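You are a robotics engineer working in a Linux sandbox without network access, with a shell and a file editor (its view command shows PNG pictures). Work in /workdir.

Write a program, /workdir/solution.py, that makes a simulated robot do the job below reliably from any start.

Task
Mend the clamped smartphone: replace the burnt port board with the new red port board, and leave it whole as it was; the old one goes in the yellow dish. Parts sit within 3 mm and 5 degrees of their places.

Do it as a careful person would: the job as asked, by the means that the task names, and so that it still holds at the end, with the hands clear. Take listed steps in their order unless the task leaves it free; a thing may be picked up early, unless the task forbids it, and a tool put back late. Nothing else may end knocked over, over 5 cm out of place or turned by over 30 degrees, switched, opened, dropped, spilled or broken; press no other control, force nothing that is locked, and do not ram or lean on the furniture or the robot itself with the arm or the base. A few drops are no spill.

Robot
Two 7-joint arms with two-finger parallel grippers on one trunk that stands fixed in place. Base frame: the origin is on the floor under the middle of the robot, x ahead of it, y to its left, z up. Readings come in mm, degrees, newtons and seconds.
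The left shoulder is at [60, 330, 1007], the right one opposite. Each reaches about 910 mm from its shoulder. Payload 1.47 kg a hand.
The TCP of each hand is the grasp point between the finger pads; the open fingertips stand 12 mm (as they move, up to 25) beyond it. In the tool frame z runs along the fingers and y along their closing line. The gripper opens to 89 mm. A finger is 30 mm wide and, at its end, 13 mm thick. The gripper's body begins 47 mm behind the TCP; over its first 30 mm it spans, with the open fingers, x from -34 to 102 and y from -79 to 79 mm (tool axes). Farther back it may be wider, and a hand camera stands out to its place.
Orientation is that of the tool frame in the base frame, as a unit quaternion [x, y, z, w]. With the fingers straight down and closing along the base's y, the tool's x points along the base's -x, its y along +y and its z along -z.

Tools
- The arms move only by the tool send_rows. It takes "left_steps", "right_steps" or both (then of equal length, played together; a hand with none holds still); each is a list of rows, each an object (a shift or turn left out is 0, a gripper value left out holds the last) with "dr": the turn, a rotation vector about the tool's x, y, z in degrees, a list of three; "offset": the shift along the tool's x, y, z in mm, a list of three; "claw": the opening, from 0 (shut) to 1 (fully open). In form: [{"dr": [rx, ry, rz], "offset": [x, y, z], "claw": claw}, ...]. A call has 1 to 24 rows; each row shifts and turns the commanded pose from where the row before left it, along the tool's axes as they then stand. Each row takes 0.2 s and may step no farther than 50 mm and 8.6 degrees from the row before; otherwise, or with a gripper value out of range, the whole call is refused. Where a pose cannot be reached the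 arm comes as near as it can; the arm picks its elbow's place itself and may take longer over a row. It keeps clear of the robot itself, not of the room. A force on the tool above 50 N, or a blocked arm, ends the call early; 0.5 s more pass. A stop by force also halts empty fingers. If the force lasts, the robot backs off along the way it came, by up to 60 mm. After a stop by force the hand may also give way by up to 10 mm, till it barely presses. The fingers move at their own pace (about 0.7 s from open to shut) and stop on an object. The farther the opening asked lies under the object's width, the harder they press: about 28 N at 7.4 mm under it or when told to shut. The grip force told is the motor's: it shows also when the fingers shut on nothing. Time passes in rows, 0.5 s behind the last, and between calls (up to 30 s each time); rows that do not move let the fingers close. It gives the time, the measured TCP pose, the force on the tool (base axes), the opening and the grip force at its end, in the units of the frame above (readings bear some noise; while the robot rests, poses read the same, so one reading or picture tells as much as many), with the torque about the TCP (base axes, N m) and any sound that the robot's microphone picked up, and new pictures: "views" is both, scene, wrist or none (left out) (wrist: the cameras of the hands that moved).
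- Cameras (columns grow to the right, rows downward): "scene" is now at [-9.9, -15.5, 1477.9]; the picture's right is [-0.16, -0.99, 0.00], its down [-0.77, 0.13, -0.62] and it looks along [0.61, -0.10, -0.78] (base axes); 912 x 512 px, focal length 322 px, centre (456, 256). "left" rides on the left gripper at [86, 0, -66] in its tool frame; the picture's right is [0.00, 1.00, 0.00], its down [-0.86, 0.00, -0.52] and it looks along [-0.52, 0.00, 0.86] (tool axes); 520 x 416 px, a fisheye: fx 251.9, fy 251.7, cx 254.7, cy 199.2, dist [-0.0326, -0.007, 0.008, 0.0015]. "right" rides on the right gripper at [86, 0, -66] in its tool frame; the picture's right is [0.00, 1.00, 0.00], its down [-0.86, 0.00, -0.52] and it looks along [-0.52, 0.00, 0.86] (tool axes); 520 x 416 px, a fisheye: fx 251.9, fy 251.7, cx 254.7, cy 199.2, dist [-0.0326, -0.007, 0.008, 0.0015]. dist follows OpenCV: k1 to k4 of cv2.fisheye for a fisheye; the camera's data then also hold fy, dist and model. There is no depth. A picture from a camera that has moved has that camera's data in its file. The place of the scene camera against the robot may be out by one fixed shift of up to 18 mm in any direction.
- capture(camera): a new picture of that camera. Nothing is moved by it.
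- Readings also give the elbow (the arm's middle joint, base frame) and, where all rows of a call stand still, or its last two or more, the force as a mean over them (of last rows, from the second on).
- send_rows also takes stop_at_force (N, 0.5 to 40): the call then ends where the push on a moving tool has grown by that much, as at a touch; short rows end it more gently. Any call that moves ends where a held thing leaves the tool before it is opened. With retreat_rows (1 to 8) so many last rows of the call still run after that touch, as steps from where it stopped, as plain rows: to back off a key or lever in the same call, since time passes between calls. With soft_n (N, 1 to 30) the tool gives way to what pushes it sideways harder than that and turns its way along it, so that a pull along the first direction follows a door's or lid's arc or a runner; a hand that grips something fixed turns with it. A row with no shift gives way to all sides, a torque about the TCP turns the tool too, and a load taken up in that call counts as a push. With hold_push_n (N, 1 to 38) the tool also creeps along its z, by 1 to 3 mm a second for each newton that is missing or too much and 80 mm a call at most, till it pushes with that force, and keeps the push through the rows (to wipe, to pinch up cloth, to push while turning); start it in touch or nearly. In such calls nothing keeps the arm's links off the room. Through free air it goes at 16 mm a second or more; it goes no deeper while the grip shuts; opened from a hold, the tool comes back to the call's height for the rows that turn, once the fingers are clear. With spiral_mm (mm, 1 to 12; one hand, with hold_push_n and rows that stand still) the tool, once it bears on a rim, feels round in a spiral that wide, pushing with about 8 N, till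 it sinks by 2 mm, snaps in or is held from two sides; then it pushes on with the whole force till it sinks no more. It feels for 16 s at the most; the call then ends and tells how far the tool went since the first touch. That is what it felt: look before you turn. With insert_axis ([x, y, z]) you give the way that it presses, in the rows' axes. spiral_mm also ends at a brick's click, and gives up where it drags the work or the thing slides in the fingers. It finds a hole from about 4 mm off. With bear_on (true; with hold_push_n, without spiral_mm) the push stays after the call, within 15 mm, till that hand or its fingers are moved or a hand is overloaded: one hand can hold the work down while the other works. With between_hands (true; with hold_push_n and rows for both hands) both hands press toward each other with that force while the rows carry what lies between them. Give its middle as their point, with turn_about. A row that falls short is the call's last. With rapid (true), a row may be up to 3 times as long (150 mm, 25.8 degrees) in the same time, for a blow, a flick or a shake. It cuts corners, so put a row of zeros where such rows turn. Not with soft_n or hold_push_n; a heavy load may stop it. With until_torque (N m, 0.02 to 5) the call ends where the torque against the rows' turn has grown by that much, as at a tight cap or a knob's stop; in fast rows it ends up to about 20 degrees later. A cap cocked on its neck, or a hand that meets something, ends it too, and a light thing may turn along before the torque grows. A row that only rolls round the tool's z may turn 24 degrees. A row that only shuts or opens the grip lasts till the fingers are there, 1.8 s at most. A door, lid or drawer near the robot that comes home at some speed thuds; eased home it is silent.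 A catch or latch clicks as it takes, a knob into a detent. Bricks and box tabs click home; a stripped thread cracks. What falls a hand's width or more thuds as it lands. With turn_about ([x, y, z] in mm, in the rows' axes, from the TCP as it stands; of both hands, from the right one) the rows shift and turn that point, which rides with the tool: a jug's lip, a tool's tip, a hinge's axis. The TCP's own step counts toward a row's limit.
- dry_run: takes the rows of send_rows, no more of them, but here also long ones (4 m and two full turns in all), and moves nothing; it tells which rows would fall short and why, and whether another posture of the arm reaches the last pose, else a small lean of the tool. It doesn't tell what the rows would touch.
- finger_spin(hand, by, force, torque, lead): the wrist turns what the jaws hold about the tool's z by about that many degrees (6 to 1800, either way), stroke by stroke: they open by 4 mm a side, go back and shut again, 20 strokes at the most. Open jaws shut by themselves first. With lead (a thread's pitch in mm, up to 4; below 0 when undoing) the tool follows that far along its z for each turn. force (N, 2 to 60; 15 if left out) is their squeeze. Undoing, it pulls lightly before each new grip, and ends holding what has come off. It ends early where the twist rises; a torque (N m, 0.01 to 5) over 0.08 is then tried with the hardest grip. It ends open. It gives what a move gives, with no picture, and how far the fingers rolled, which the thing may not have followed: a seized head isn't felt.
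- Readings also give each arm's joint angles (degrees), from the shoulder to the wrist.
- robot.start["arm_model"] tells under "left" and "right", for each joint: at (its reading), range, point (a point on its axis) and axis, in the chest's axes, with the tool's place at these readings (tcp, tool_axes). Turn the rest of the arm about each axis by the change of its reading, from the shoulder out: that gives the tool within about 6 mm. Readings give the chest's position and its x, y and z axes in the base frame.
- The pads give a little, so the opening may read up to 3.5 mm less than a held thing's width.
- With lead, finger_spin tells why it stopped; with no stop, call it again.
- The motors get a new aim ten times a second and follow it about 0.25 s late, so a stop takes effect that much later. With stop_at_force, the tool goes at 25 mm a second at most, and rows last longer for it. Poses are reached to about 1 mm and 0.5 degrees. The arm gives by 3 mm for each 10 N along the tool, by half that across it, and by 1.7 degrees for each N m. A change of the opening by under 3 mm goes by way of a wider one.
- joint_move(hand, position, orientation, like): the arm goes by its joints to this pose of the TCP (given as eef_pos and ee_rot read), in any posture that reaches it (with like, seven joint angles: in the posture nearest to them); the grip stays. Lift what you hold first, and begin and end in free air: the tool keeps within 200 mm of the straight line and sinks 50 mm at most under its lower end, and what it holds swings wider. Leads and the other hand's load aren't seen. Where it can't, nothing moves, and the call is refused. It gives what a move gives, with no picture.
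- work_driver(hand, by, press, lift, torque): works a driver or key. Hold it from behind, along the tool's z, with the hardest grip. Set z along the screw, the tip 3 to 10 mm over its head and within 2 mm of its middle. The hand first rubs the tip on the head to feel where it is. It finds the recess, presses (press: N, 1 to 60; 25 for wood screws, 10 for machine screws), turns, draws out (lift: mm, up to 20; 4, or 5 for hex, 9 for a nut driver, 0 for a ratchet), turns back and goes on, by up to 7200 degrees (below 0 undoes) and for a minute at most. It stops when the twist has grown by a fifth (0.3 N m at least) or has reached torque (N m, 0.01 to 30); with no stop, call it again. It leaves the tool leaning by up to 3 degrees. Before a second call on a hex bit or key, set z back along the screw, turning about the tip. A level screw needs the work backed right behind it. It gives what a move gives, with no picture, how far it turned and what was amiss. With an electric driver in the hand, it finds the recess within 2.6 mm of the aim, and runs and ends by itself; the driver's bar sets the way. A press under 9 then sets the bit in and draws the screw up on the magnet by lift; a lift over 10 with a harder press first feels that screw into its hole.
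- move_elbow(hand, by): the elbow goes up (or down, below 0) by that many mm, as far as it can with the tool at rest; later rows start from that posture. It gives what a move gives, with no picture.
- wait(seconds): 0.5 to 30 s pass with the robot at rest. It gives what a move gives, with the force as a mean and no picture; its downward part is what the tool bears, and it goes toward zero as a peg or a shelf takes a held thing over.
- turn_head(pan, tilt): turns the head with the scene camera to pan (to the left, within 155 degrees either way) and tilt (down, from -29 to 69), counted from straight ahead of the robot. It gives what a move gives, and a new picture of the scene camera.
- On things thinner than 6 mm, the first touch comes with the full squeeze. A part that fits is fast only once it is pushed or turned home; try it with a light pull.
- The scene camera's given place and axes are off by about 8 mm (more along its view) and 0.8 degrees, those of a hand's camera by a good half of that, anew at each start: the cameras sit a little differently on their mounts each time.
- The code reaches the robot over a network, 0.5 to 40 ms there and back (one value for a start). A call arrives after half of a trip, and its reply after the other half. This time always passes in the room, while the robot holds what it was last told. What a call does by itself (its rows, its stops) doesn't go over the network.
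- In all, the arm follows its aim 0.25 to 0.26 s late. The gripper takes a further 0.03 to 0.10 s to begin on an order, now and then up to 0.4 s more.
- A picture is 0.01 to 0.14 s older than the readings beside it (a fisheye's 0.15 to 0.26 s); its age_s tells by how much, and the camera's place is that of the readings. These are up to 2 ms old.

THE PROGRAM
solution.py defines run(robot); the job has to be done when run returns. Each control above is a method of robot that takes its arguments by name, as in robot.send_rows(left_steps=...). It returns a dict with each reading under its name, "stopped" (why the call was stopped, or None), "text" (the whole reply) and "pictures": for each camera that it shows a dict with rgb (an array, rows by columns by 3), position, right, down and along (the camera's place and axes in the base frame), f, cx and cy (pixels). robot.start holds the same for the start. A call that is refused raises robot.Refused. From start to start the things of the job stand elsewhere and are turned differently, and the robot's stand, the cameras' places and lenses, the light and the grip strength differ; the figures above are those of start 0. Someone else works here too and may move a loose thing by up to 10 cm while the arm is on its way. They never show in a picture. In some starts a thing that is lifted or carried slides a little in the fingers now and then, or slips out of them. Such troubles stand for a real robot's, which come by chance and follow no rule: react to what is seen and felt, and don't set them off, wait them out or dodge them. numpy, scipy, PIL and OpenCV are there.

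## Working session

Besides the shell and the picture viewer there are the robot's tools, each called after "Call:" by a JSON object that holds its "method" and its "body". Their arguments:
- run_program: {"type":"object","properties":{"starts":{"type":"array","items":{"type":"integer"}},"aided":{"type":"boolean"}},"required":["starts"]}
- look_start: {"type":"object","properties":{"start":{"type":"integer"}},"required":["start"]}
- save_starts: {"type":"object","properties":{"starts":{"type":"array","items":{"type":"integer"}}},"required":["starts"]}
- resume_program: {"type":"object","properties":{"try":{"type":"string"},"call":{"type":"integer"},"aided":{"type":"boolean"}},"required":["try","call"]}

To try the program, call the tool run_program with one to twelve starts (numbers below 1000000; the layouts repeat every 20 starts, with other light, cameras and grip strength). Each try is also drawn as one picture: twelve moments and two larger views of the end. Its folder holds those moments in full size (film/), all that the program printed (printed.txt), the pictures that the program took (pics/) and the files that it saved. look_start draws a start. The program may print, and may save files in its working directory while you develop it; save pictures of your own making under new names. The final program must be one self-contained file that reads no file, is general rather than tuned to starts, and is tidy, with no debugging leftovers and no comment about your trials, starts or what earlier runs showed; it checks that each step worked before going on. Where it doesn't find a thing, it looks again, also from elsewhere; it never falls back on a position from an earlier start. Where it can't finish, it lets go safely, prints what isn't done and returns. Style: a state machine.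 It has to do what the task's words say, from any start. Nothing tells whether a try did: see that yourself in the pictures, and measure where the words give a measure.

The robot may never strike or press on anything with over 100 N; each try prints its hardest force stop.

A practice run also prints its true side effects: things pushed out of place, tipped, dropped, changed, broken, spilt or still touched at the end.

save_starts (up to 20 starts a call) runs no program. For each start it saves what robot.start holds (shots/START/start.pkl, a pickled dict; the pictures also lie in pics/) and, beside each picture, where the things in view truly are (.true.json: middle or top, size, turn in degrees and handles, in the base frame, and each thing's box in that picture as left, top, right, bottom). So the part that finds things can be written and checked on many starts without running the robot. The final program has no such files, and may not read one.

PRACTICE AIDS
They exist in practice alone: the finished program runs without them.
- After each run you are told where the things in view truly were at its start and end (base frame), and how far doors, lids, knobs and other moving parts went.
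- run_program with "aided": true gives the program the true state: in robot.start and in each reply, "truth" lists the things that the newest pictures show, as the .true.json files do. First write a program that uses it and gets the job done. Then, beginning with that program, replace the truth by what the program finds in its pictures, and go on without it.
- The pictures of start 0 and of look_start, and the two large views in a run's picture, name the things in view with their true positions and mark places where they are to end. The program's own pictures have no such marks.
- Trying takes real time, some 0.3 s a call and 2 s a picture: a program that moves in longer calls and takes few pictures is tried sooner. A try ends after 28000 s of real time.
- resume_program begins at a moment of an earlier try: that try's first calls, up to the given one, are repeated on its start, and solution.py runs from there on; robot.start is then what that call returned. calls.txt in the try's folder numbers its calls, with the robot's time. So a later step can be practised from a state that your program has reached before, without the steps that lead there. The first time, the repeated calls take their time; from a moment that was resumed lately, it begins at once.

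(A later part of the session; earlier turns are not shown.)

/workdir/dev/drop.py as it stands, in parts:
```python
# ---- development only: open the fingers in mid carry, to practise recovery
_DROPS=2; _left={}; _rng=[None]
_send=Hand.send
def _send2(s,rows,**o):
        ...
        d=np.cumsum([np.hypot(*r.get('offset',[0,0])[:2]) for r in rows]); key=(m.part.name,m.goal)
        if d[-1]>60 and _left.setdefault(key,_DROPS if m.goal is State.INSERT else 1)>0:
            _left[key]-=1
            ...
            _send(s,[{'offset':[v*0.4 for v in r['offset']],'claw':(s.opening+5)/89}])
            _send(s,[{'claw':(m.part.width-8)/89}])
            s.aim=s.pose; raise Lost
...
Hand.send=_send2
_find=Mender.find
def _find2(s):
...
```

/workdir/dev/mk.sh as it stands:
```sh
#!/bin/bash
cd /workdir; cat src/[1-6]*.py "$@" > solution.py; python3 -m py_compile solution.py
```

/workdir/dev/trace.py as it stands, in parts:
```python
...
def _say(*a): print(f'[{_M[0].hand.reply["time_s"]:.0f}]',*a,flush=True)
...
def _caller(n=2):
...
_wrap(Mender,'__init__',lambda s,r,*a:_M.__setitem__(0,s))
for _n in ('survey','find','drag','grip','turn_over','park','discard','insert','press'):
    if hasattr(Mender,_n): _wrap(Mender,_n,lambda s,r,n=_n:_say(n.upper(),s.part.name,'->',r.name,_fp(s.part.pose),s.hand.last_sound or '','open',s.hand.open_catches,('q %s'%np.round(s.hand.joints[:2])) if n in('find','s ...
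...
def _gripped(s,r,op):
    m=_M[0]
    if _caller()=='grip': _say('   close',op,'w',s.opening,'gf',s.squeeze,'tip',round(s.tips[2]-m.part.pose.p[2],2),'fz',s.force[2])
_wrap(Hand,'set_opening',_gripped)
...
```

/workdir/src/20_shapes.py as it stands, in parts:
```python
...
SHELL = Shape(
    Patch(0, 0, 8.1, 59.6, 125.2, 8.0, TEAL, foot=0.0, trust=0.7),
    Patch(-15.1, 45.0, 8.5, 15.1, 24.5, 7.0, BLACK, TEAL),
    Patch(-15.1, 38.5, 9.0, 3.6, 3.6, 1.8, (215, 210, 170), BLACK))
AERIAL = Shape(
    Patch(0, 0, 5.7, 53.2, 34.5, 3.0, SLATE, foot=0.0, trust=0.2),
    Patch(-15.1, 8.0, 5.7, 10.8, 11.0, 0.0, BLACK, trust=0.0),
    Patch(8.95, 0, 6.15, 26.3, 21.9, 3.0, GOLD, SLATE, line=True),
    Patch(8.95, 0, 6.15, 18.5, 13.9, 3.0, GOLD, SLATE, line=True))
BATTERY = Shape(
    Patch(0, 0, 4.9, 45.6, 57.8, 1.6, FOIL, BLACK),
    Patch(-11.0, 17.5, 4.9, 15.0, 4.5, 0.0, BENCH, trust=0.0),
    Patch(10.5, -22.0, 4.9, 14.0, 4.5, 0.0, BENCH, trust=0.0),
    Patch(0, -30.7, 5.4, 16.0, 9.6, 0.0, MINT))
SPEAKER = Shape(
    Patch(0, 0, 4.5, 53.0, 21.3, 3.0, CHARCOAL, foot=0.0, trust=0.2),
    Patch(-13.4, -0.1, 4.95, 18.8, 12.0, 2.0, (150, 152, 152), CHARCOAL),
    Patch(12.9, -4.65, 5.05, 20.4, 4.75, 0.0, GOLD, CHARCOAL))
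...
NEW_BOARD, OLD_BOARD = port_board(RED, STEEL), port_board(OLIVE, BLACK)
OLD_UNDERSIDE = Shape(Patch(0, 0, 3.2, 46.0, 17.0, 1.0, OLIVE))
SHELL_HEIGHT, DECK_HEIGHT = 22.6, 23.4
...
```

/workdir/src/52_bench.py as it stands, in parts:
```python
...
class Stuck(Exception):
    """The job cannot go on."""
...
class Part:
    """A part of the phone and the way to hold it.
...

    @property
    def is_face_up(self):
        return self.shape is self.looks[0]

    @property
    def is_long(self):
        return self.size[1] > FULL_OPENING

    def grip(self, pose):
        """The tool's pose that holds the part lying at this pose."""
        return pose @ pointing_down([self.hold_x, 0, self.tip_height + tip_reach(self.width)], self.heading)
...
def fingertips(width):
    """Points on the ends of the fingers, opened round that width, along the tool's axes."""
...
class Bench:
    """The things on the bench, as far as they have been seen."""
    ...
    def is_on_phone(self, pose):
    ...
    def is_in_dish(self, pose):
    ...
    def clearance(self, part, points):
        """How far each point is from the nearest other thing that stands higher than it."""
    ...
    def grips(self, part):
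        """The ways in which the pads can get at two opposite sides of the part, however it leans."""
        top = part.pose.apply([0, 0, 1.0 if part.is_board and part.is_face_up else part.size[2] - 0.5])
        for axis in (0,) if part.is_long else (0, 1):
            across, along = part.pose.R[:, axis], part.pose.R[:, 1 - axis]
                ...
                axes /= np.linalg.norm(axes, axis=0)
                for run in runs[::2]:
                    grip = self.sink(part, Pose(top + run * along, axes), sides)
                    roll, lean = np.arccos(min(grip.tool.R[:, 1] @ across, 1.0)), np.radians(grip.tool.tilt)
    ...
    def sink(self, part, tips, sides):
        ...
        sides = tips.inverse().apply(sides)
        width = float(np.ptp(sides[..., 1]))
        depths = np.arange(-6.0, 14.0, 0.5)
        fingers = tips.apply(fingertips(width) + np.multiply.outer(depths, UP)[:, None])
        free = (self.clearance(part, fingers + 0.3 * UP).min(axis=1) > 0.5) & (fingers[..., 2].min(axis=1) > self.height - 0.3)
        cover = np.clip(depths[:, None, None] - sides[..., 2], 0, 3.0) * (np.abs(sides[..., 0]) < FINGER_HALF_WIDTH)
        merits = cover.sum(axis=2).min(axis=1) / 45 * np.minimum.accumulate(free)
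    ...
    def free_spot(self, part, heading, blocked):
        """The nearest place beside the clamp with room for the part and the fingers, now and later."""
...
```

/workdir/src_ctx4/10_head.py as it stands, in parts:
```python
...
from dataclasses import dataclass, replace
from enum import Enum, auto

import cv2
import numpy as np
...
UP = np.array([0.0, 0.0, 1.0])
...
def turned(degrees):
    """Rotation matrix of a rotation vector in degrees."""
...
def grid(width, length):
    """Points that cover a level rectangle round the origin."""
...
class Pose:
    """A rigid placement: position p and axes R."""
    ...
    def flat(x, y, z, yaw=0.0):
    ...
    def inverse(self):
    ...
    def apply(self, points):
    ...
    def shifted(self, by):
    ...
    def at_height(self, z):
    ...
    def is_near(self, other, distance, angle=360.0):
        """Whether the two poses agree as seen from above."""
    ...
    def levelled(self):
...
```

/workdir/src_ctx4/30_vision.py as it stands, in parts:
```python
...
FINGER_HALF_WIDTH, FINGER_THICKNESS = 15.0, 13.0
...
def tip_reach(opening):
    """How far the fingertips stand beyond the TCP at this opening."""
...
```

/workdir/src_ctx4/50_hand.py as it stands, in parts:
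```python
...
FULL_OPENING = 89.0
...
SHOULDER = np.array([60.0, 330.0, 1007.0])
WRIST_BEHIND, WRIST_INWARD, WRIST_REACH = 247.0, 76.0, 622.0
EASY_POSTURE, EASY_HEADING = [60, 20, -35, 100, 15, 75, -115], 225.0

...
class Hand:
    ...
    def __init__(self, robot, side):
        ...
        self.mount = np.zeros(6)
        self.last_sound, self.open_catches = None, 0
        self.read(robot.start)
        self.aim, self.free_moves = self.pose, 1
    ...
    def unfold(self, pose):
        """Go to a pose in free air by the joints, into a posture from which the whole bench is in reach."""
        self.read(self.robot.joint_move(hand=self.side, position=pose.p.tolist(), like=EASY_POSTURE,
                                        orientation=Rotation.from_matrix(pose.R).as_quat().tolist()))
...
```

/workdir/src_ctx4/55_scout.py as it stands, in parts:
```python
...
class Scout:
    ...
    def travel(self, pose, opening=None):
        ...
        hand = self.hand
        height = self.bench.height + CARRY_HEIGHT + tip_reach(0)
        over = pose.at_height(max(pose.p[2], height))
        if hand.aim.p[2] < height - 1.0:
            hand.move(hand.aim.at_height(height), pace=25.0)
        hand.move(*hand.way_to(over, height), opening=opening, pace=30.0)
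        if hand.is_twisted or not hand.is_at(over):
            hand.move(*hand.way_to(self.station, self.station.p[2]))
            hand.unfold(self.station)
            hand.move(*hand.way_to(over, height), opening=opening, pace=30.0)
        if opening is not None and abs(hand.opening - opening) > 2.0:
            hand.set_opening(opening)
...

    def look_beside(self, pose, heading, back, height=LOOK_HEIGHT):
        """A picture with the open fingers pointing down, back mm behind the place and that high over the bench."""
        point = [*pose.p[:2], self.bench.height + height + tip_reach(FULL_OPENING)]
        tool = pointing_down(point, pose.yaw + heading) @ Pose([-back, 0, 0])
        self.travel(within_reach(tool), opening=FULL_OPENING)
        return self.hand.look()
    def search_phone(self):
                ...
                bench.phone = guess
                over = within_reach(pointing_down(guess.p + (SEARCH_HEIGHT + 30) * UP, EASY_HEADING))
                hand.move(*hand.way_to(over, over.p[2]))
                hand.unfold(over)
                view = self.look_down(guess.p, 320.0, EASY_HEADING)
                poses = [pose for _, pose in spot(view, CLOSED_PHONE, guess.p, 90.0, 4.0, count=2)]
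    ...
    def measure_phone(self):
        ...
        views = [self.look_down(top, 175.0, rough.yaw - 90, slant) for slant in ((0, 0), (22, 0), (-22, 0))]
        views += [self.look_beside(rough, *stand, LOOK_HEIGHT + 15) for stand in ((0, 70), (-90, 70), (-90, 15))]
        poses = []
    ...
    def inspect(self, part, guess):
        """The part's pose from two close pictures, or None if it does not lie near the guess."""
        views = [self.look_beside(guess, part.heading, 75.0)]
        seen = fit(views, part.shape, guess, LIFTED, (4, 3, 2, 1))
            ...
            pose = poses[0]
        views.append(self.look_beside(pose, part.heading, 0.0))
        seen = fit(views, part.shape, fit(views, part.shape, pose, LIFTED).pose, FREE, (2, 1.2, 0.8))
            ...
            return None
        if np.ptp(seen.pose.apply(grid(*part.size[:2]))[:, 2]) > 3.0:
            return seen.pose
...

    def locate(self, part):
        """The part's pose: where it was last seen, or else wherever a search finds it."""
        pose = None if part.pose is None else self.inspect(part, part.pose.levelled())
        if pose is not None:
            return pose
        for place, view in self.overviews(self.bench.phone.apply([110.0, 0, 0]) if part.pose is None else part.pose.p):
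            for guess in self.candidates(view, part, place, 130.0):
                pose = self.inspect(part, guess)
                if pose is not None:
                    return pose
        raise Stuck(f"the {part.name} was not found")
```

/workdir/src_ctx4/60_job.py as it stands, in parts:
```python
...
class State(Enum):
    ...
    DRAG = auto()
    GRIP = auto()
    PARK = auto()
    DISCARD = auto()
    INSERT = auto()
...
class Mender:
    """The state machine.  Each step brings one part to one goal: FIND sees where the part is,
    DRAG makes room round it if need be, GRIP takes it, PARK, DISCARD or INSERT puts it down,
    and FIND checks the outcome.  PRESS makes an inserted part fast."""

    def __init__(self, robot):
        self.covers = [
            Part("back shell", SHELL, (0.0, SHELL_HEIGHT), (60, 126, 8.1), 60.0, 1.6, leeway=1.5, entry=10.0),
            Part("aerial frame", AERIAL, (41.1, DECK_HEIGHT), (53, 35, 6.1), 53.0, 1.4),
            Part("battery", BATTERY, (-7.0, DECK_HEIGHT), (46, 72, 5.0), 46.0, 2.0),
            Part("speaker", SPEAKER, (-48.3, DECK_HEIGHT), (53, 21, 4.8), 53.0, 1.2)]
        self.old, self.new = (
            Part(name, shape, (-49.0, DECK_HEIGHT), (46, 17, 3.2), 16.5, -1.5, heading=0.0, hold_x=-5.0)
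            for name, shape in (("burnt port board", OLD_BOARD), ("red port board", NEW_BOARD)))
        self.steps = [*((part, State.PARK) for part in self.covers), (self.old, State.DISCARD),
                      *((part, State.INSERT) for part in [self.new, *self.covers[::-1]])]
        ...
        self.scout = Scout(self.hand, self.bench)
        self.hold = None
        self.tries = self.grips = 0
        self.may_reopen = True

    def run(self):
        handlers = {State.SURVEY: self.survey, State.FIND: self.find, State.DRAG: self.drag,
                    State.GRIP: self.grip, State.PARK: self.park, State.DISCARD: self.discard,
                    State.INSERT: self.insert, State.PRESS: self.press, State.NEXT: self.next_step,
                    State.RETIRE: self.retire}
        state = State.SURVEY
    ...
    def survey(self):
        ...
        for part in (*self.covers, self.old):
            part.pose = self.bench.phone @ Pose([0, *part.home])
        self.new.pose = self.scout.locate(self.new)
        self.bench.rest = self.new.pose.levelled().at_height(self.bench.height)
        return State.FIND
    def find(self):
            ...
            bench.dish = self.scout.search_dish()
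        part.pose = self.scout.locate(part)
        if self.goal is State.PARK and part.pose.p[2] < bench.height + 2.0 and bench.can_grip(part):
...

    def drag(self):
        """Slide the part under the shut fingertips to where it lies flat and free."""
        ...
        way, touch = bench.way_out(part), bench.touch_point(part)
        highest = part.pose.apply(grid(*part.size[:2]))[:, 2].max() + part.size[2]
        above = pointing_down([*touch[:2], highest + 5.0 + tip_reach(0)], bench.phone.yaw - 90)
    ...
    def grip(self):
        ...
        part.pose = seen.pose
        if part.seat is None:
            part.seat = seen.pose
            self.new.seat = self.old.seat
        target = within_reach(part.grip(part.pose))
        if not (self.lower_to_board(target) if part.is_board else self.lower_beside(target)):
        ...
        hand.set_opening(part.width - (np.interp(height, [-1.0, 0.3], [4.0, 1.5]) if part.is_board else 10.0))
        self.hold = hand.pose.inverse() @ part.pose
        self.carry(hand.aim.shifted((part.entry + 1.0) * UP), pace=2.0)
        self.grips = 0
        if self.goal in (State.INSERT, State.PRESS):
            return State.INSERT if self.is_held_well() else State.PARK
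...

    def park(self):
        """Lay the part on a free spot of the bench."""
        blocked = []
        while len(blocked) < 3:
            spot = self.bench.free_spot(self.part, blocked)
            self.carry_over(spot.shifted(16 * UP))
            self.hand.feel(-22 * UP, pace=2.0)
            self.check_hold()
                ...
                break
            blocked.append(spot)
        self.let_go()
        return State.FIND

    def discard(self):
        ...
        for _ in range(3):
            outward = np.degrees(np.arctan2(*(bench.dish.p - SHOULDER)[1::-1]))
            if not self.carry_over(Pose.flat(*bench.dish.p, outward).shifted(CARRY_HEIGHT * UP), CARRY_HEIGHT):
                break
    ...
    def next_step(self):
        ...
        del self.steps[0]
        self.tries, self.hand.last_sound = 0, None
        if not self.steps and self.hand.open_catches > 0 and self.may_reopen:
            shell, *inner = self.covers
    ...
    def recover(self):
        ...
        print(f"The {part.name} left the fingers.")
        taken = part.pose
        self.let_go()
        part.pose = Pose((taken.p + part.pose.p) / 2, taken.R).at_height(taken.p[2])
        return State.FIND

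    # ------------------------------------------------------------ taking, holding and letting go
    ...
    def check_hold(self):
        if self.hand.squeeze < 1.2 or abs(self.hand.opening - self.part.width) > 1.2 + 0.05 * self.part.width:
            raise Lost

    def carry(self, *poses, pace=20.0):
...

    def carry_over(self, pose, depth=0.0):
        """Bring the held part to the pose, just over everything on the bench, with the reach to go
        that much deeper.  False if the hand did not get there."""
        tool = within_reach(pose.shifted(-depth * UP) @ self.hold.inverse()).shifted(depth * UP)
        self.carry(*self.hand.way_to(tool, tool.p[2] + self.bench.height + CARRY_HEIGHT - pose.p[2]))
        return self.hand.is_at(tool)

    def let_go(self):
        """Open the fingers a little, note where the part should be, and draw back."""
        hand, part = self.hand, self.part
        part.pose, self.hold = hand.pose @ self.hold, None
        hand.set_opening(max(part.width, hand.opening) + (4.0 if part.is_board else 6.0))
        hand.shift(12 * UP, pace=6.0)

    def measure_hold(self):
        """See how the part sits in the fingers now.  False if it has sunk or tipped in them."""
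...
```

```bash
cd /workdir; python3 - <<'E'
def sub(path, old, new, count=1):
    s=open(path).read(); assert s.count(old)>=1, (path, old); open(path,'w').write(s.replace(old,new,count))
B='src/52_bench.py'
sub(B,'''    def grip(self, pose):
''','''    @property
    def wall(self):
        """How high its sides reach."""
        return 1.0 if self.is_board and self.is_face_up else self.size[2] - 0.5

    def corners(self, pose):
        return pose.apply(np.array(list(product((-0.5, 0.5), (-0.5, 0.5), (0, 1)))) * [*self.size[:2], self.wall])

    def grip(self, pose):
''')
sub('src/10_head.py','from enum import Enum, auto\n','from enum import Enum, auto\nfrom itertools import product\n')
sub(B,'''        top = part.pose.apply([0, 0, 1.0 if part.is_board and part.is_face_up else part.size[2] - 0.5])
''','''        middle, top = part.pose.apply([[0, 0, part.wall / 2], [0, 0, part.wall]])
''')
sub(B,"Pose(top + run * along, axes), sides)","Pose(middle + run * along, axes), sides)")
sub(B,'''        width = float(np.ptp(sides[..., 1]))
        depths = np.arange(-6.0, 14.0, 0.5)
        fingers = tips.apply(fingertips(width) + np.multiply.outer(depths, UP)[:, None])
        free = (self.clearance(part, fingers + 0.3 * UP).min(axis=1) > 0.5) & (fingers[..., 2].min(axis=1) > self.height - 0.3)
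''','''        width = float(np.ptp(part.corners(part.pose) @ tips.R[:, 1]))
        depths = np.arange(-8.0, 12.0, 0.5)
        fingers = tips.apply(fingertips(width) + np.multiply.outer(depths, UP)[:, None]) + 0.3 * UP
        free = np.all((self.clearance(part, fingers) > 0.5) & (fingers[..., 2] > self.height), axis=1)
''')

S='src/55_scout.py'
sub(S,'''        height = self.bench.height + CARRY_HEIGHT + tip_reach(0)
        over = pose''','''        sag = max(np.abs(tool.R[2, :2]) @ [FINGER_HALF_WIDTH, 50.0] for tool in (hand.aim, pose))
        height = self.bench.height + CARRY_HEIGHT + tip_reach(0) + sag
        over = pose''')
sub(S,'''        hand.move(*hand.way_to(over, height), opening=opening, pace=30.0)
        if hand.is_twisted or not hand.is_at(over):
            hand.move(*hand.way_to(self.station, self.station.p[2]))
            hand.unfold(self.station)
            hand.move(*hand.way_to(over, height), opening=opening, pace=30.0)
''','''        hand.move(*hand.way_to(over, height), opening=opening, pace=30.0)
        if (hand.is_twisted and hand.may_unfold) or not hand.is_at(over):
            hand.unfold(self.station)
            hand.move(*hand.way_to(over, height), opening=opening, pace=30.0)
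        hand.may_unfold = not hand.is_twisted
''')
sub(S,'''    @property
    def station(self):
        return self.bench.phone @ pointing_down([0, 0, SEARCH_HEIGHT], -90)
''','''    @property
    def station(self):
        """A pose in free air near the phone, at an easy distance from the shoulder."""
        outward = (self.bench.phone.p - SHOULDER)[:2]
        place = SHOULDER[:2] + outward * EASY_REACH / np.linalg.norm(outward)
        return pointing_down([*place, self.bench.height + SEARCH_HEIGHT], EASY_HEADING)
''')
sub(S,'''                over = within_reach(pointing_down(guess.p + (SEARCH_HEIGHT + 30) * UP, EASY_HEADING))
                hand.move(*hand.way_to(over, over.p[2]))
                hand.unfold(over)
''','''                hand.unfold(self.station)
''')
sub(S,'''    def look_beside(self, pose, heading, back, height=LOOK_HEIGHT):
        """A picture with the open fingers pointing down, back mm behind the place and that high over the bench."""
        point = [*pose.p[:2], self.bench.height + height + tip_reach(FULL_OPENING)]
        tool = pointing_down(point, pose.yaw + heading) @ Pose([-back, 0, 0])
''','''    def look_beside(self, place, heading, back, height=LOOK_HEIGHT):
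        """A picture with the open fingers pointing down, back mm behind the place and that high over the bench."""
        point = [*place[:2], self.bench.height + height + tip_reach(FULL_OPENING)]
        tool = pointing_down(point, self.bench.phone.yaw + heading) @ Pose([-back, 0, 0])
''')
sub(S,"self.look_beside(rough, *stand","self.look_beside(rough.p, *stand")
sub(S,"self.look_beside(guess, part.heading","self.look_beside(guess.p, part.heading")
sub(S,"self.look_beside(pose, part.heading","self.look_beside(pose.p, part.heading")
sub(S,"np.ptp(seen.pose.apply(grid(*part.size[:2]))[:, 2]) > 3.0","np.ptp(part.corners(seen.pose)[::2, 2]) > 3.0")
s=open(S).read(); a=s.index('    def locate(')
s=s[:a]+'''    def locate(self, part):
        """See where and how the part lies: where it was last seen, or else wherever a search finds it."""
        for guess in self.guesses(part):
            pose = self.inspect(part, guess)
            if pose is not None:
                part.pose = pose
                return
        raise Stuck(f"the {part.name} was not found")

    def guesses(self, part):
        """Poses at which the part may lie, each with the side that it would show set as its shape."""
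        if part.pose is not None:
            for part.shape in part.looks:
                yield part.pose.levelled()
        for place, view in self.overviews(self.bench.phone.apply([110.0, 0, 0]) if part.pose is None else part.pose.p):
            for part.shape in part.looks:
                yield from self.candidates(view, part, place, 130.0)
'''
open(S,'w').write(s)

H='src/50_hand.py'
sub(H,"EASY_POSTURE, EASY_HEADING = [60, 20, -35, 100, 15, 75, -115], 225.0","EASY_POSTURE, EASY_HEADING, EASY_REACH = [60, 20, -35, 100, 15, 75, -115], 225.0, 560.0")
sub(H,"        self.last_sound, self.open_catches = None, 0\n","        self.last_sound, self.open_catches, self.may_unfold = None, 0, True\n")
sub(H,'''        """Go to a pose in free air by the joints, into a posture from which the whole bench is in reach."""
''','''        """Go to a pose in free air, and there into a posture from which the whole bench is in reach."""
        self.move(*self.way_to(pose, pose.p[2]))
''')

J='src/60_job.py'
sub(J,"    GRIP = auto()\n","    GRIP = auto()\n    RESCUE = auto()\n")
sub(J,'''    """The state machine.  Each step brings one part to one goal: FIND sees where the part is,
    DRAG makes room round it if need be, GRIP takes it, PARK, DISCARD or INSERT puts it down,
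    and FIND checks the outcome.  PRESS makes an inserted part fast."""
''','''    """The state machine.  Each step brings one part to one goal: FIND sees where the part is, GRIP
    takes it, PARK, DISCARD or INSERT puts it down, and FIND checks the outcome.  PRESS makes an
    inserted part fast.  RESCUE takes a part that lies askew, DRAG frees one that is hemmed in."""
''')
s=open(J).read()
a=s.index('        self.covers = ['); b=s.index('        self.steps = [*(')
s=s[:a]+'''        self.covers = [
            Part("back shell", (SHELL,), (0.0, SHELL_HEIGHT), (60, 126, 8.1), 60.0, 1.6, leeway=1.5, entry=10.0),
            Part("aerial frame", (AERIAL,), (41.1, DECK_HEIGHT), (53, 35, 6.1), 53.0, 1.4),
            Part("battery", (BATTERY,), (-7.0, DECK_HEIGHT), (46, 72, 5.0), 46.0, 2.0),
            Part("speaker", (SPEAKER,), (-48.3, DECK_HEIGHT), (53, 21, 4.8), 53.0, 1.2)]
        self.old, self.new = (
            Part(name, looks, (-49.0, DECK_HEIGHT), (46, 17, 3.2), 16.5, -1.5, heading=0.0, hold_x=-5.0, is_board=True)
            for name, looks in (("burnt port board", (OLD_BOARD, OLD_UNDERSIDE)), ("red port board", (NEW_BOARD,))))
'''+s[b:]
s=s.replace('''        self.hold = None
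        self.tries = self.grips = 0
''','''        self.hold = self.widths = None
        self.tries = self.grips = 0
        self.chance = np.random.default_rng(0)
''')
s=s.replace('''                    State.GRIP: self.grip, State.PARK: self.park, State.DISCARD: self.discard,
                    State.INSERT: self.insert, State.PRESS: self.press, State.NEXT: self.next_step,
                    State.RETIRE: self.retire}''','''                    State.GRIP: self.grip, State.RESCUE: self.rescue, State.PARK: self.park,
                    State.DISCARD: self.discard, State.INSERT: self.insert, State.PRESS: self.press,
                    State.NEXT: self.next_step, State.RETIRE: self.retire}''')
s=s.replace('''            part.pose = self.bench.phone @ Pose([0, *part.home])
        self.new.pose = self.scout.locate(self.new)
''','''            part.pose = part.seat = self.bench.phone @ Pose([0, *part.home])
        self.scout.locate(self.new)
''')
a=s.index('        part.pose = self.scout.locate(part)'); b=s.index('    def drag(self)')
s=s[:a]+'''        if self.grips == 2:
            for other in self.covers:
                if other is not part and not bench.is_on_phone(other.pose):
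                    self.scout.locate(other)
        self.scout.locate(part)
        can_grip, is_seated = bench.can_grip(part), part.is_face_up and part.pose.is_near(part.seat, 5.0, 8.0)
        if self.goal is State.PARK and can_grip and part.spot is not None and part.pose.is_near(part.spot, 20.0):
            return State.NEXT
        if self.goal is State.DISCARD and bench.is_in_dish(part.pose):
            return State.NEXT
        if self.goal in (State.INSERT, State.PRESS) and is_seated and part.pose.is_near(part.seat, 1.5, 2.5):
            return State.PRESS
        if is_seated or (can_grip and self.grips < 2):
            return State.GRIP
        return State.RESCUE if self.grips < 5 else State.DRAG

'''+s[b:]
s=s.replace("part.pose.apply(grid(*part.size[:2]))[:, 2].max() + part.size[2]","part.corners(part.pose)[:, 2].max() + part.size[2]")
s=s.replace("self.grips = 0\n        return State.FIND\n\n    def grip","self.grips, part.is_untouched = 0, False\n        return State.FIND\n\n    def grip")
s=s.replace('''        if part.seat is None:
            part.seat = seen.pose
            self.new.seat = self.old.seat
''','''        if part.is_untouched and seen.pose.is_near(self.bench.phone @ Pose([0, *part.home]), 3.0, 5.0):
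            part.seat = seen.pose
        part.is_untouched, self.new.seat = False, self.old.seat
''')
s=s.replace('''        self.hold = hand.pose.inverse() @ part.pose
        self.carry(hand.aim.shifted((part.entry + 1.0) * UP), pace=2.0)
''','''        self.hold = hand.pose.inverse() @ part.pose
        self.widths = part.width + np.array([-1, 1]) * (1.2 + 0.05 * part.width)
        self.carry(hand.aim.shifted((part.entry + 1.0) * UP), pace=2.0)
''')
s=s.replace('''    def park(self):
''','''    def rescue(self):
        """Take the part the way that the things round it allow, and lift it out from among them."""
        part, hand, bench = self.part, self.hand, self.bench
        grip = max(bench.grips(part), key=lambda grip: grip.merit * self.chance.uniform(1 - 0.15 * self.grips, 1))
        self.grips += 1
        if grip.merit < 0.12:
            return State.DRAG
        inward = grip.tool.R[:, 2]
        if not self.scout.travel(grip.tool.shifted(-18.0 * inward), opening=grip.width + 6.0):
            return State.FIND
        if hand.feel(grip.tool.p + inward - hand.aim.p, force=1.5, pace=1.5):
            hand.shift(0.7 * inward)
        if (grip.tool.p - hand.pose.p) @ inward > 3.0:
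            return State.FIND

        hand.set_opening(grip.width - 3.0 if part.is_board else 0.7 * grip.width - 2.0)
        part.is_untouched, self.hold = False, hand.pose.inverse() @ part.pose
        self.widths = 0.7 * grip.width, 1.05 * grip.width + 1.5
        self.check_hold()
        lowest = self.lowest_point(hand.pose)
        if hand.feel((max(bench.height + CARRY_HEIGHT - lowest, 2.0)) * UP, force=20.0, pace=3.0):
            raise Lost
        self.check_hold()
        upright = pointing_down(hand.aim.p, hand.aim.yaw)
        self.hold = upright.inverse() @ (upright @ self.hold).levelled().at_height(self.lowest_point(upright))
        return State.DISCARD if self.goal is State.DISCARD else State.PARK

    def park(self):
''')
s=s.replace('''        blocked = []
        while len(blocked) < 3:
            spot = self.bench.free_spot(self.part, blocked)
            self.carry_over(spot.shifted(16 * UP))
''','''        part, blocked = self.part, []
        while len(blocked) < 3:
            part.spot = self.bench.free_spot(part, self.hold.inverse().yaw, blocked)
            self.carry_over(part.spot.shifted(16 * UP))
''')
s=s.replace('''            blocked.append(spot)
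        self.let_go()
''','''            blocked.append(part.spot)
        self.let_go()
        self.grips = 0
''')
s=s.replace('''            outward = np.degrees(np.arctan2(*(bench.dish.p - SHOULDER)[1::-1]))
''','''            outward = np.degrees(np.arctan2(*(bench.dish.p - SHOULDER)[1::-1])) - self.hold.inverse().yaw
''')
s=s.replace('''        self.tries, self.hand.last_sound = 0, None
''','''        self.tries, self.grips, self.hand.last_sound = 0, 0, None
''')
s=s.replace('''        taken = part.pose
        self.let_go()
''','''        taken = part.pose
        if self.hand.squeeze > 1.2:
            self.hand.feel(-60 * UP, pace=3.0)
        self.let_go()
''')
s=s.replace('''        if self.hand.squeeze < 1.2 or abs(self.hand.opening - self.part.width) > 1.2 + 0.05 * self.part.width:
            raise Lost
''','''        if self.hand.squeeze < 1.2 or not self.widths[0] < self.hand.opening < self.widths[1]:
            raise Lost

    def lowest_point(self, tool):
        """The height of the lowest point of the fingers and the held part, with the tool at this pose."""
        fingers = tool.apply(fingertips(self.hand.opening) + tip_reach(self.hand.opening) * UP)
        return np.r_[fingers, self.part.corners(tool @ self.hold)][:, 2].min()
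''')
a=s.index('    def carry_over('); b=s.index('    def let_go(')
s=s[:a]+'''    def carry_over(self, pose, depth=0.0):
        """Bring the held part to the pose, just over everything on the bench, with the reach to go
        that much deeper.  False if the hand did not get there.

        A long part goes end first: if it falls against the phone, its sides stay free for the fingers."""
        hand, height = self.hand, self.bench.height + CARRY_HEIGHT
        held, stages = hand.aim @ self.hold, [pose]
        if self.part.is_long and not held.is_near(pose, 40.0):
            stages[:0] = [Pose.flat(*end.p[:2], height, self.bench.phone.yaw + 90) for end in (held, pose)]
        for stage in stages:
            tool = within_reach(stage.shifted(-depth * UP) @ self.hold.inverse()).shifted(depth * UP)
            self.carry(*hand.way_to(tool, tool.p[2] + height - stage.p[2]))
        return hand.is_at(tool)

'''+s[b:]
s=s.replace("hand.set_opening(max(part.width, hand.opening) + (4.0 if part.is_board else 6.0))","hand.set_opening(max(self.widths[1], hand.opening + 2.0) + 2.0)")
open(J,'w').write(s)
E
cat > dev/m12.py <<'E'
import re,time
src=''.join(open(f).read() for f in sorted(__import__('glob').glob('/workdir/src/[1-6]*.py'))); exec(compile(src,'s','exec'))
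np.set_printoptions(precision=1,suppress=True,linewidth=200)
class R: start={'left_eef_pos':[0,0,0],'left_ee_rot':[0,1,0,0],'left_ft_force':[0,0,0],'left_joint angles':[0]*7,'left_grip_width':0,'left_grasp_force':0,'text':''}
m=Mender(R()); b=m.bench; b.phone=Pose.flat(530,78,780.3,-45)
b.rest=b.phone@Pose.flat(110,-30,0,-10); b.dish=b.phone@Pose.flat(235,-15,0,0)
for p in b.parts: p.shape=p.looks[0]
sh,ae,ba,sp=m.covers
def case(p,x,y,z,yaw,tilt):   # tilt about the phone's y, + lifts the +x side
    p.pose=b.phone@Pose([x,y,z],turned([0,-tilt,0])@turned([0,0,yaw])); t=time.time()
    g=max(b.grips(p),key=lambda g:g.merit); T=b.phone.inverse()@g.tool
    print(f'{p.name[:7]} {(x,y,z,yaw,tilt)} -> merit {g.merit:.2f} w {g.width:.1f} tips',T.apply([0,0,tip_reach(g.width)]),f'head {T.yaw:.0f} lean {T.tilt:.0f}  {time.time()-t:.2f}s'); p.pose=None
case(sh,-39.6,1.2,15,-2,30);case(sh,-52,-1,14.7,4,29.4);case(sh,-73.6,8,6.4,12,8.6);case(sh,-79.6,11,0,0,0);case(sh,-46,0,19,90,19);case(sh,-46,0,19,60,19);case(sh,-100,0,4,90,4)
case(ae,-48.8,75,6.7,41,13.4);case(ae,-69,88,5.7,15,19);case(ae,-52,41,12,0,30)
case(ba,-54,0,7.5,1,19.4);case(ba,-73,-11,0,1,0)
case(sp,-36.5,-40,13.9,3,31.5);case(sp,-45,-59,6.6,-39,14);case(sp,-60,-68,3.1,-66,19);case(sp,-40,-30,8.5,90,0);case(sp,-59,-30,0,90,0)
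o=m.old
case(o,48.6,-19,11.4,0,-31);case(o,62.7,-19.7,5.7,3,-15);case(o,57,-20,0,90,0);case(o,39,-20,8.5,90,0);case(o,52,-20,4.2,90,-30);case(o,75,-60,0,6,0);case(o,34,-20,15.5,90,-60)
E
python3 dev/m12.py
```

```text
back sh (-39.6, 1.2, 15, -2, 30) -> merit 0.00 w 55.8 tips [-43.3 -59.8  25.2] head -92 lean 0  0.24s
back sh (-52, -1, 14.7, 4, 29.4) -> merit 0.07 w 60.0 tips [-51.9 -58.   22.6] head -85 lean 29  0.21s
back sh (-73.6, 8, 6.4, 12, 8.6) -> merit 0.76 w 60.4 tips [-80.4  38.3   7.7] head -78 lean 4  0.22s
back sh (-79.6, 11, 0, 0, 0) -> merit 0.00 w 60.0 tips [-79.6 -50.   11.8] head -90 lean 0  0.21s
back sh (-46, 0, 19, 90, 19) -> merit 0.97 w 60.0 tips [-46.3   0.   20.9] head -0 lean 0  0.19s
back sh (-46, 0, 19, 60, 19) -> merit 0.96 w 60.0 tips [-46.3  -0.3  21.4] head -29 lean 9  0.19s
back sh (-100, 0, 4, 90, 4) -> merit 0.95 w 60.0 tips [-99.3   0.    8.4] head -0 lean 0  0.21s
aerial  (-48.8, 75, 6.7, 41, 13.4) -> merit 0.90 w 53.0 tips [-49.6  75.5   8.4] head -48 lean 10  0.14s
aerial  (-69, 88, 5.7, 15, 19) -> merit 0.95 w 35.4 tips [-74.   86.8   2.4] head 16 lean 0  0.12s
aerial  (-52, 41, 12, 0, 30) -> merit 1.00 w 35.0 tips [-50.4  41.   11.2] head 0 lean 0  0.13s
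battery (-54, 0, 7.5, 1, 19.4) -> merit 0.81 w 72.0 tips [-48.1   0.1   8.9] head 1 lean 0  0.17s
battery (-73, -11, 0, 1, 0) -> merit 0.91 w 72.0 tips [-74.  -11.    1.7] head 1 lean 0  0.18s
speaker (-36.5, -40, 13.9, 3, 31.5) -> merit 0.58 w 21.1 tips [-48.3 -40.7   9.2] head 4 lean 0  0.14s
speaker (-45, -59, 6.6, -39, 14) -> merit 0.22 w 21.0 tips [-61.2 -46.3   6.8] head -38 lean 9  0.13s
speaker (-60, -68, 3.1, -66, 19) -> merit 0.45 w 53.1 tips [-64.6 -69.8   0.3] head 25 lean 0  0.12s
speaker (-40, -30, 8.5, 90, 0) -> merit 0.51 w 53.0 tips [-47.5 -30.    9.6] head -0 lean 0  0.12s
speaker (-59, -30, 0, 90, 0) -> merit 0.51 w 53.0 tips [-66.5 -30.    1.1] head -0 lean 0  0.12s
burnt p (48.6, -19, 11.4, 0, -31) -> merit 0.69 w 17.0 tips [ 48.  -19.    9.3] head 0 lean 0  0.10s
burnt p (62.7, -19.7, 5.7, 3, -15) -> merit 0.61 w 17.0 tips [ 65.7 -19.5   3.4] head 3 lean 0  0.09s
burnt p (57, -20, 0, 90, 0) -> merit 0.00 w 46.0 tips [ 63.5 -20.    8.5] head -0 lean 0  0.09s
burnt p (39, -20, 8.5, 90, 0) -> merit 0.00 w 46.0 tips [ 45.5 -20.   17. ] head -0 lean 0  0.09s
burnt p (52, -20, 4.2, 90, -30) -> merit 0.00 w 46.0 tips [ 57.9 -20.    9.4] head -0 lean 0  0.10s
burnt p (75, -60, 0, 6, 0) -> merit 0.00 w 46.0 tips [ 75.7 -66.5   8.5] head -84 lean 0  0.09s
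burnt p (34, -20, 15.5, 90, -60) -> merit 0.00 w 46.0 tips [ 37.7 -20.   18.1] head -0 lean 0  0.11s
```

```bash
cd /workdir; python3 - <<'E'
def sub(path, old, new, count=1):
    s=open(path).read(); assert s.count(old)>=1, (path, old); open(path,'w').write(s.replace(old,new,count))
B='src/52_bench.py'
sub(B,"for run in runs[::2]:","for run in np.arange(runs[0] - 6.0, runs[-1] + 7.0, 2.0):")
T='dev/trace.py'
sub(T,"'grip','turn_over'","'grip','rescue','turn_over'")
sub(T,"if _caller()=='grip':","if _caller() in('grip','rescue'):")
open(T,'a').write('''_grips=Bench.grips
def _grips2(s,part):
    r=list(_grips(s,part)); g=max(r,key=lambda g:g.merit); T=s.phone.inverse()@g.tool
    _say(f'   plan merit {g.merit:.2f} w {g.width:.1f} tips',T.apply([0,0,tip_reach(g.width)]),f'head {T.yaw:.0f} lean {T.tilt:.0f}'); return r
Bench.grips=_grips2
''')
s=open('dev/drop.py').read()
s=s[:s.index('_find=Mender.find')]
s=s.replace("_DROPS=2;","_DROPS=1;").replace("_send(s,[{'claw':(m.part.width-8)/89}])","_send(s,[{'claw':max(m.widths[0]-6,1)/89}])")
s=s.replace("_left.setdefault(key,_DROPS if m.goal is State.INSERT else 1)","_left.setdefault(key,_DROPS)")
s+="MOST_TRIES=12\n"
open('dev/drop.py','w').write(s)
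E
python3 dev/m12.py; dev/mk.sh dev/trace.py dev/drop.py; cat dev/drop.py | tail -22
```

```text
back sh (-39.6, 1.2, 15, -2, 30) -> merit 0.00 w 55.8 tips [-43.5 -65.8  25.1] head -92 lean 0  0.44s
back sh (-52, -1, 14.7, 4, 29.4) -> merit 0.09 w 60.0 tips [-52.  -56.   22.5] head -85 lean 29  0.42s
back sh (-73.6, 8, 6.4, 12, 8.6) -> merit 0.77 w 60.4 tips [-80.   36.4   7.8] head -78 lean 4  0.35s
back sh (-79.6, 11, 0, 0, 0) -> merit 0.00 w 60.0 tips [-79.6 -56.   11.8] head -90 lean 0  0.36s
back sh (-46, 0, 19, 90, 19) -> merit 0.97 w 60.0 tips [-48.2   0.   20.3] head -0 lean 0  0.42s
back sh (-46, 0, 19, 60, 19) -> merit 0.96 w 60.0 tips [-46.3  -0.3  21.4] head -29 lean 9  0.53s
back sh (-100, 0, 4, 90, 4) -> merit 0.95 w 60.0 tips [-101.3    0.     8.2] head -0 lean 0  0.49s
aerial  (-48.8, 75, 6.7, 41, 13.4) -> merit 0.90 w 53.0 tips [-49.6  75.5   8.4] head -48 lean 10  0.38s
aerial  (-69, 88, 5.7, 15, 19) -> merit 0.97 w 35.0 tips [-72.1  87.1   4.6] head 14 lean 5  0.34s
aerial  (-52, 41, 12, 0, 30) -> merit 1.02 w 35.0 tips [-52.1  41.   10.2] head 0 lean 0  0.26s
battery (-54, 0, 7.5, 1, 19.4) -> merit 0.83 w 72.0 tips [-50.    0.1   8.8] head 1 lean 0  0.38s
battery (-73, -11, 0, 1, 0) -> merit 0.91 w 72.0 tips [-74.  -11.    1.7] head 1 lean 0  0.35s
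speaker (-36.5, -40, 13.9, 3, 31.5) -> merit 0.58 w 21.1 tips [-48.3 -40.7   9.2] head 4 lean 0  0.21s
speaker (-45, -59, 6.6, -39, 14) -> merit 0.30 w 21.0 tips [-59.6 -47.5   6.7] head -38 lean 9  0.25s
speaker (-60, -68, 3.1, -66, 19) -> merit 0.45 w 53.1 tips [-64.6 -69.8   0.3] head 25 lean 0  0.35s
speaker (-40, -30, 8.5, 90, 0) -> merit 0.51 w 53.0 tips [-47.5 -30.    9.6] head -0 lean 0  0.36s
speaker (-59, -30, 0, 90, 0) -> merit 0.58 w 53.0 tips [-64.5 -30.    1.1] head -0 lean 0  0.34s
burnt p (48.6, -19, 11.4, 0, -31) -> merit 0.74 w 17.0 tips [ 46.3 -19.    9.4] head 0 lean 0  0.25s
burnt p (62.7, -19.7, 5.7, 3, -15) -> merit 0.61 w 17.0 tips [ 65.7 -19.5   3.4] head 3 lean 0  0.24s
burnt p (57, -20, 0, 90, 0) -> merit 0.00 w 46.0 tips [ 69.5 -20.    8.5] head -0 lean 0  0.24s
burnt p (39, -20, 8.5, 90, 0) -> merit 0.15 w 46.0 tips [ 47.5 -20.    8.5] head -0 lean 0  0.24s
burnt p (52, -20, 4.2, 90, -30) -> merit 0.00 w 46.0 tips [ 63.1 -20.    6.4] head -0 lean 0  0.26s
burnt p (75, -60, 0, 6, 0) -> merit 0.00 w 46.0 tips [ 76.3 -72.4   8.5] head -84 lean 0  0.21s
burnt p (34, -20, 15.5, 90, -60) -> merit 0.00 w 46.0 tips [ 40.7 -20.   12.9] head -0 lean 0  0.28s


# ---- development only: open the fingers in mid carry, to practise recovery
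_DROPS=1; _left={}; _rng=[None]
_send=Hand.send
def _send2(s,rows,**o):
    m=_M[0]
    if m is not None and s is m.hand and m.hold is not None and not o and len(rows)>2:
        if _rng[0] is None: _rng[0]=np.random.default_rng(int(abs(m.hand.mount).sum()*1e6))
        d=np.cumsum([np.hypot(*r.get('offset',[0,0])[:2]) for r in rows]); key=(m.part.name,m.goal)
        if d[-1]>60 and _left.setdefault(key,_DROPS)>0:
            _left[key]-=1
            at=_rng[0].uniform(15,min(d[-1]-10,110)); k=int(np.searchsorted(d,at)); r=rows[k]
            share=(at-(d[k-1] if k else 0))/(d[k]-(d[k-1] if k else 0))
            _send(s,rows[:k]+[{'offset':[v*share for v in r['offset']],'dr':[v*share for v in r['dr']]}])
            _say('   INJECT drop at',_fp(s.pose@m.hold))
            _send(s,[{'offset':[v*0.4 for v in r['offset']],'claw':(s.opening+5)/89}])
            _send(s,[{'claw':max(m.widths[0]-6,1)/89}])
            s.aim=s.pose; raise Lost
    _send(s,rows,**o)
Hand.send=_send2
MOST_TRIES=12
```

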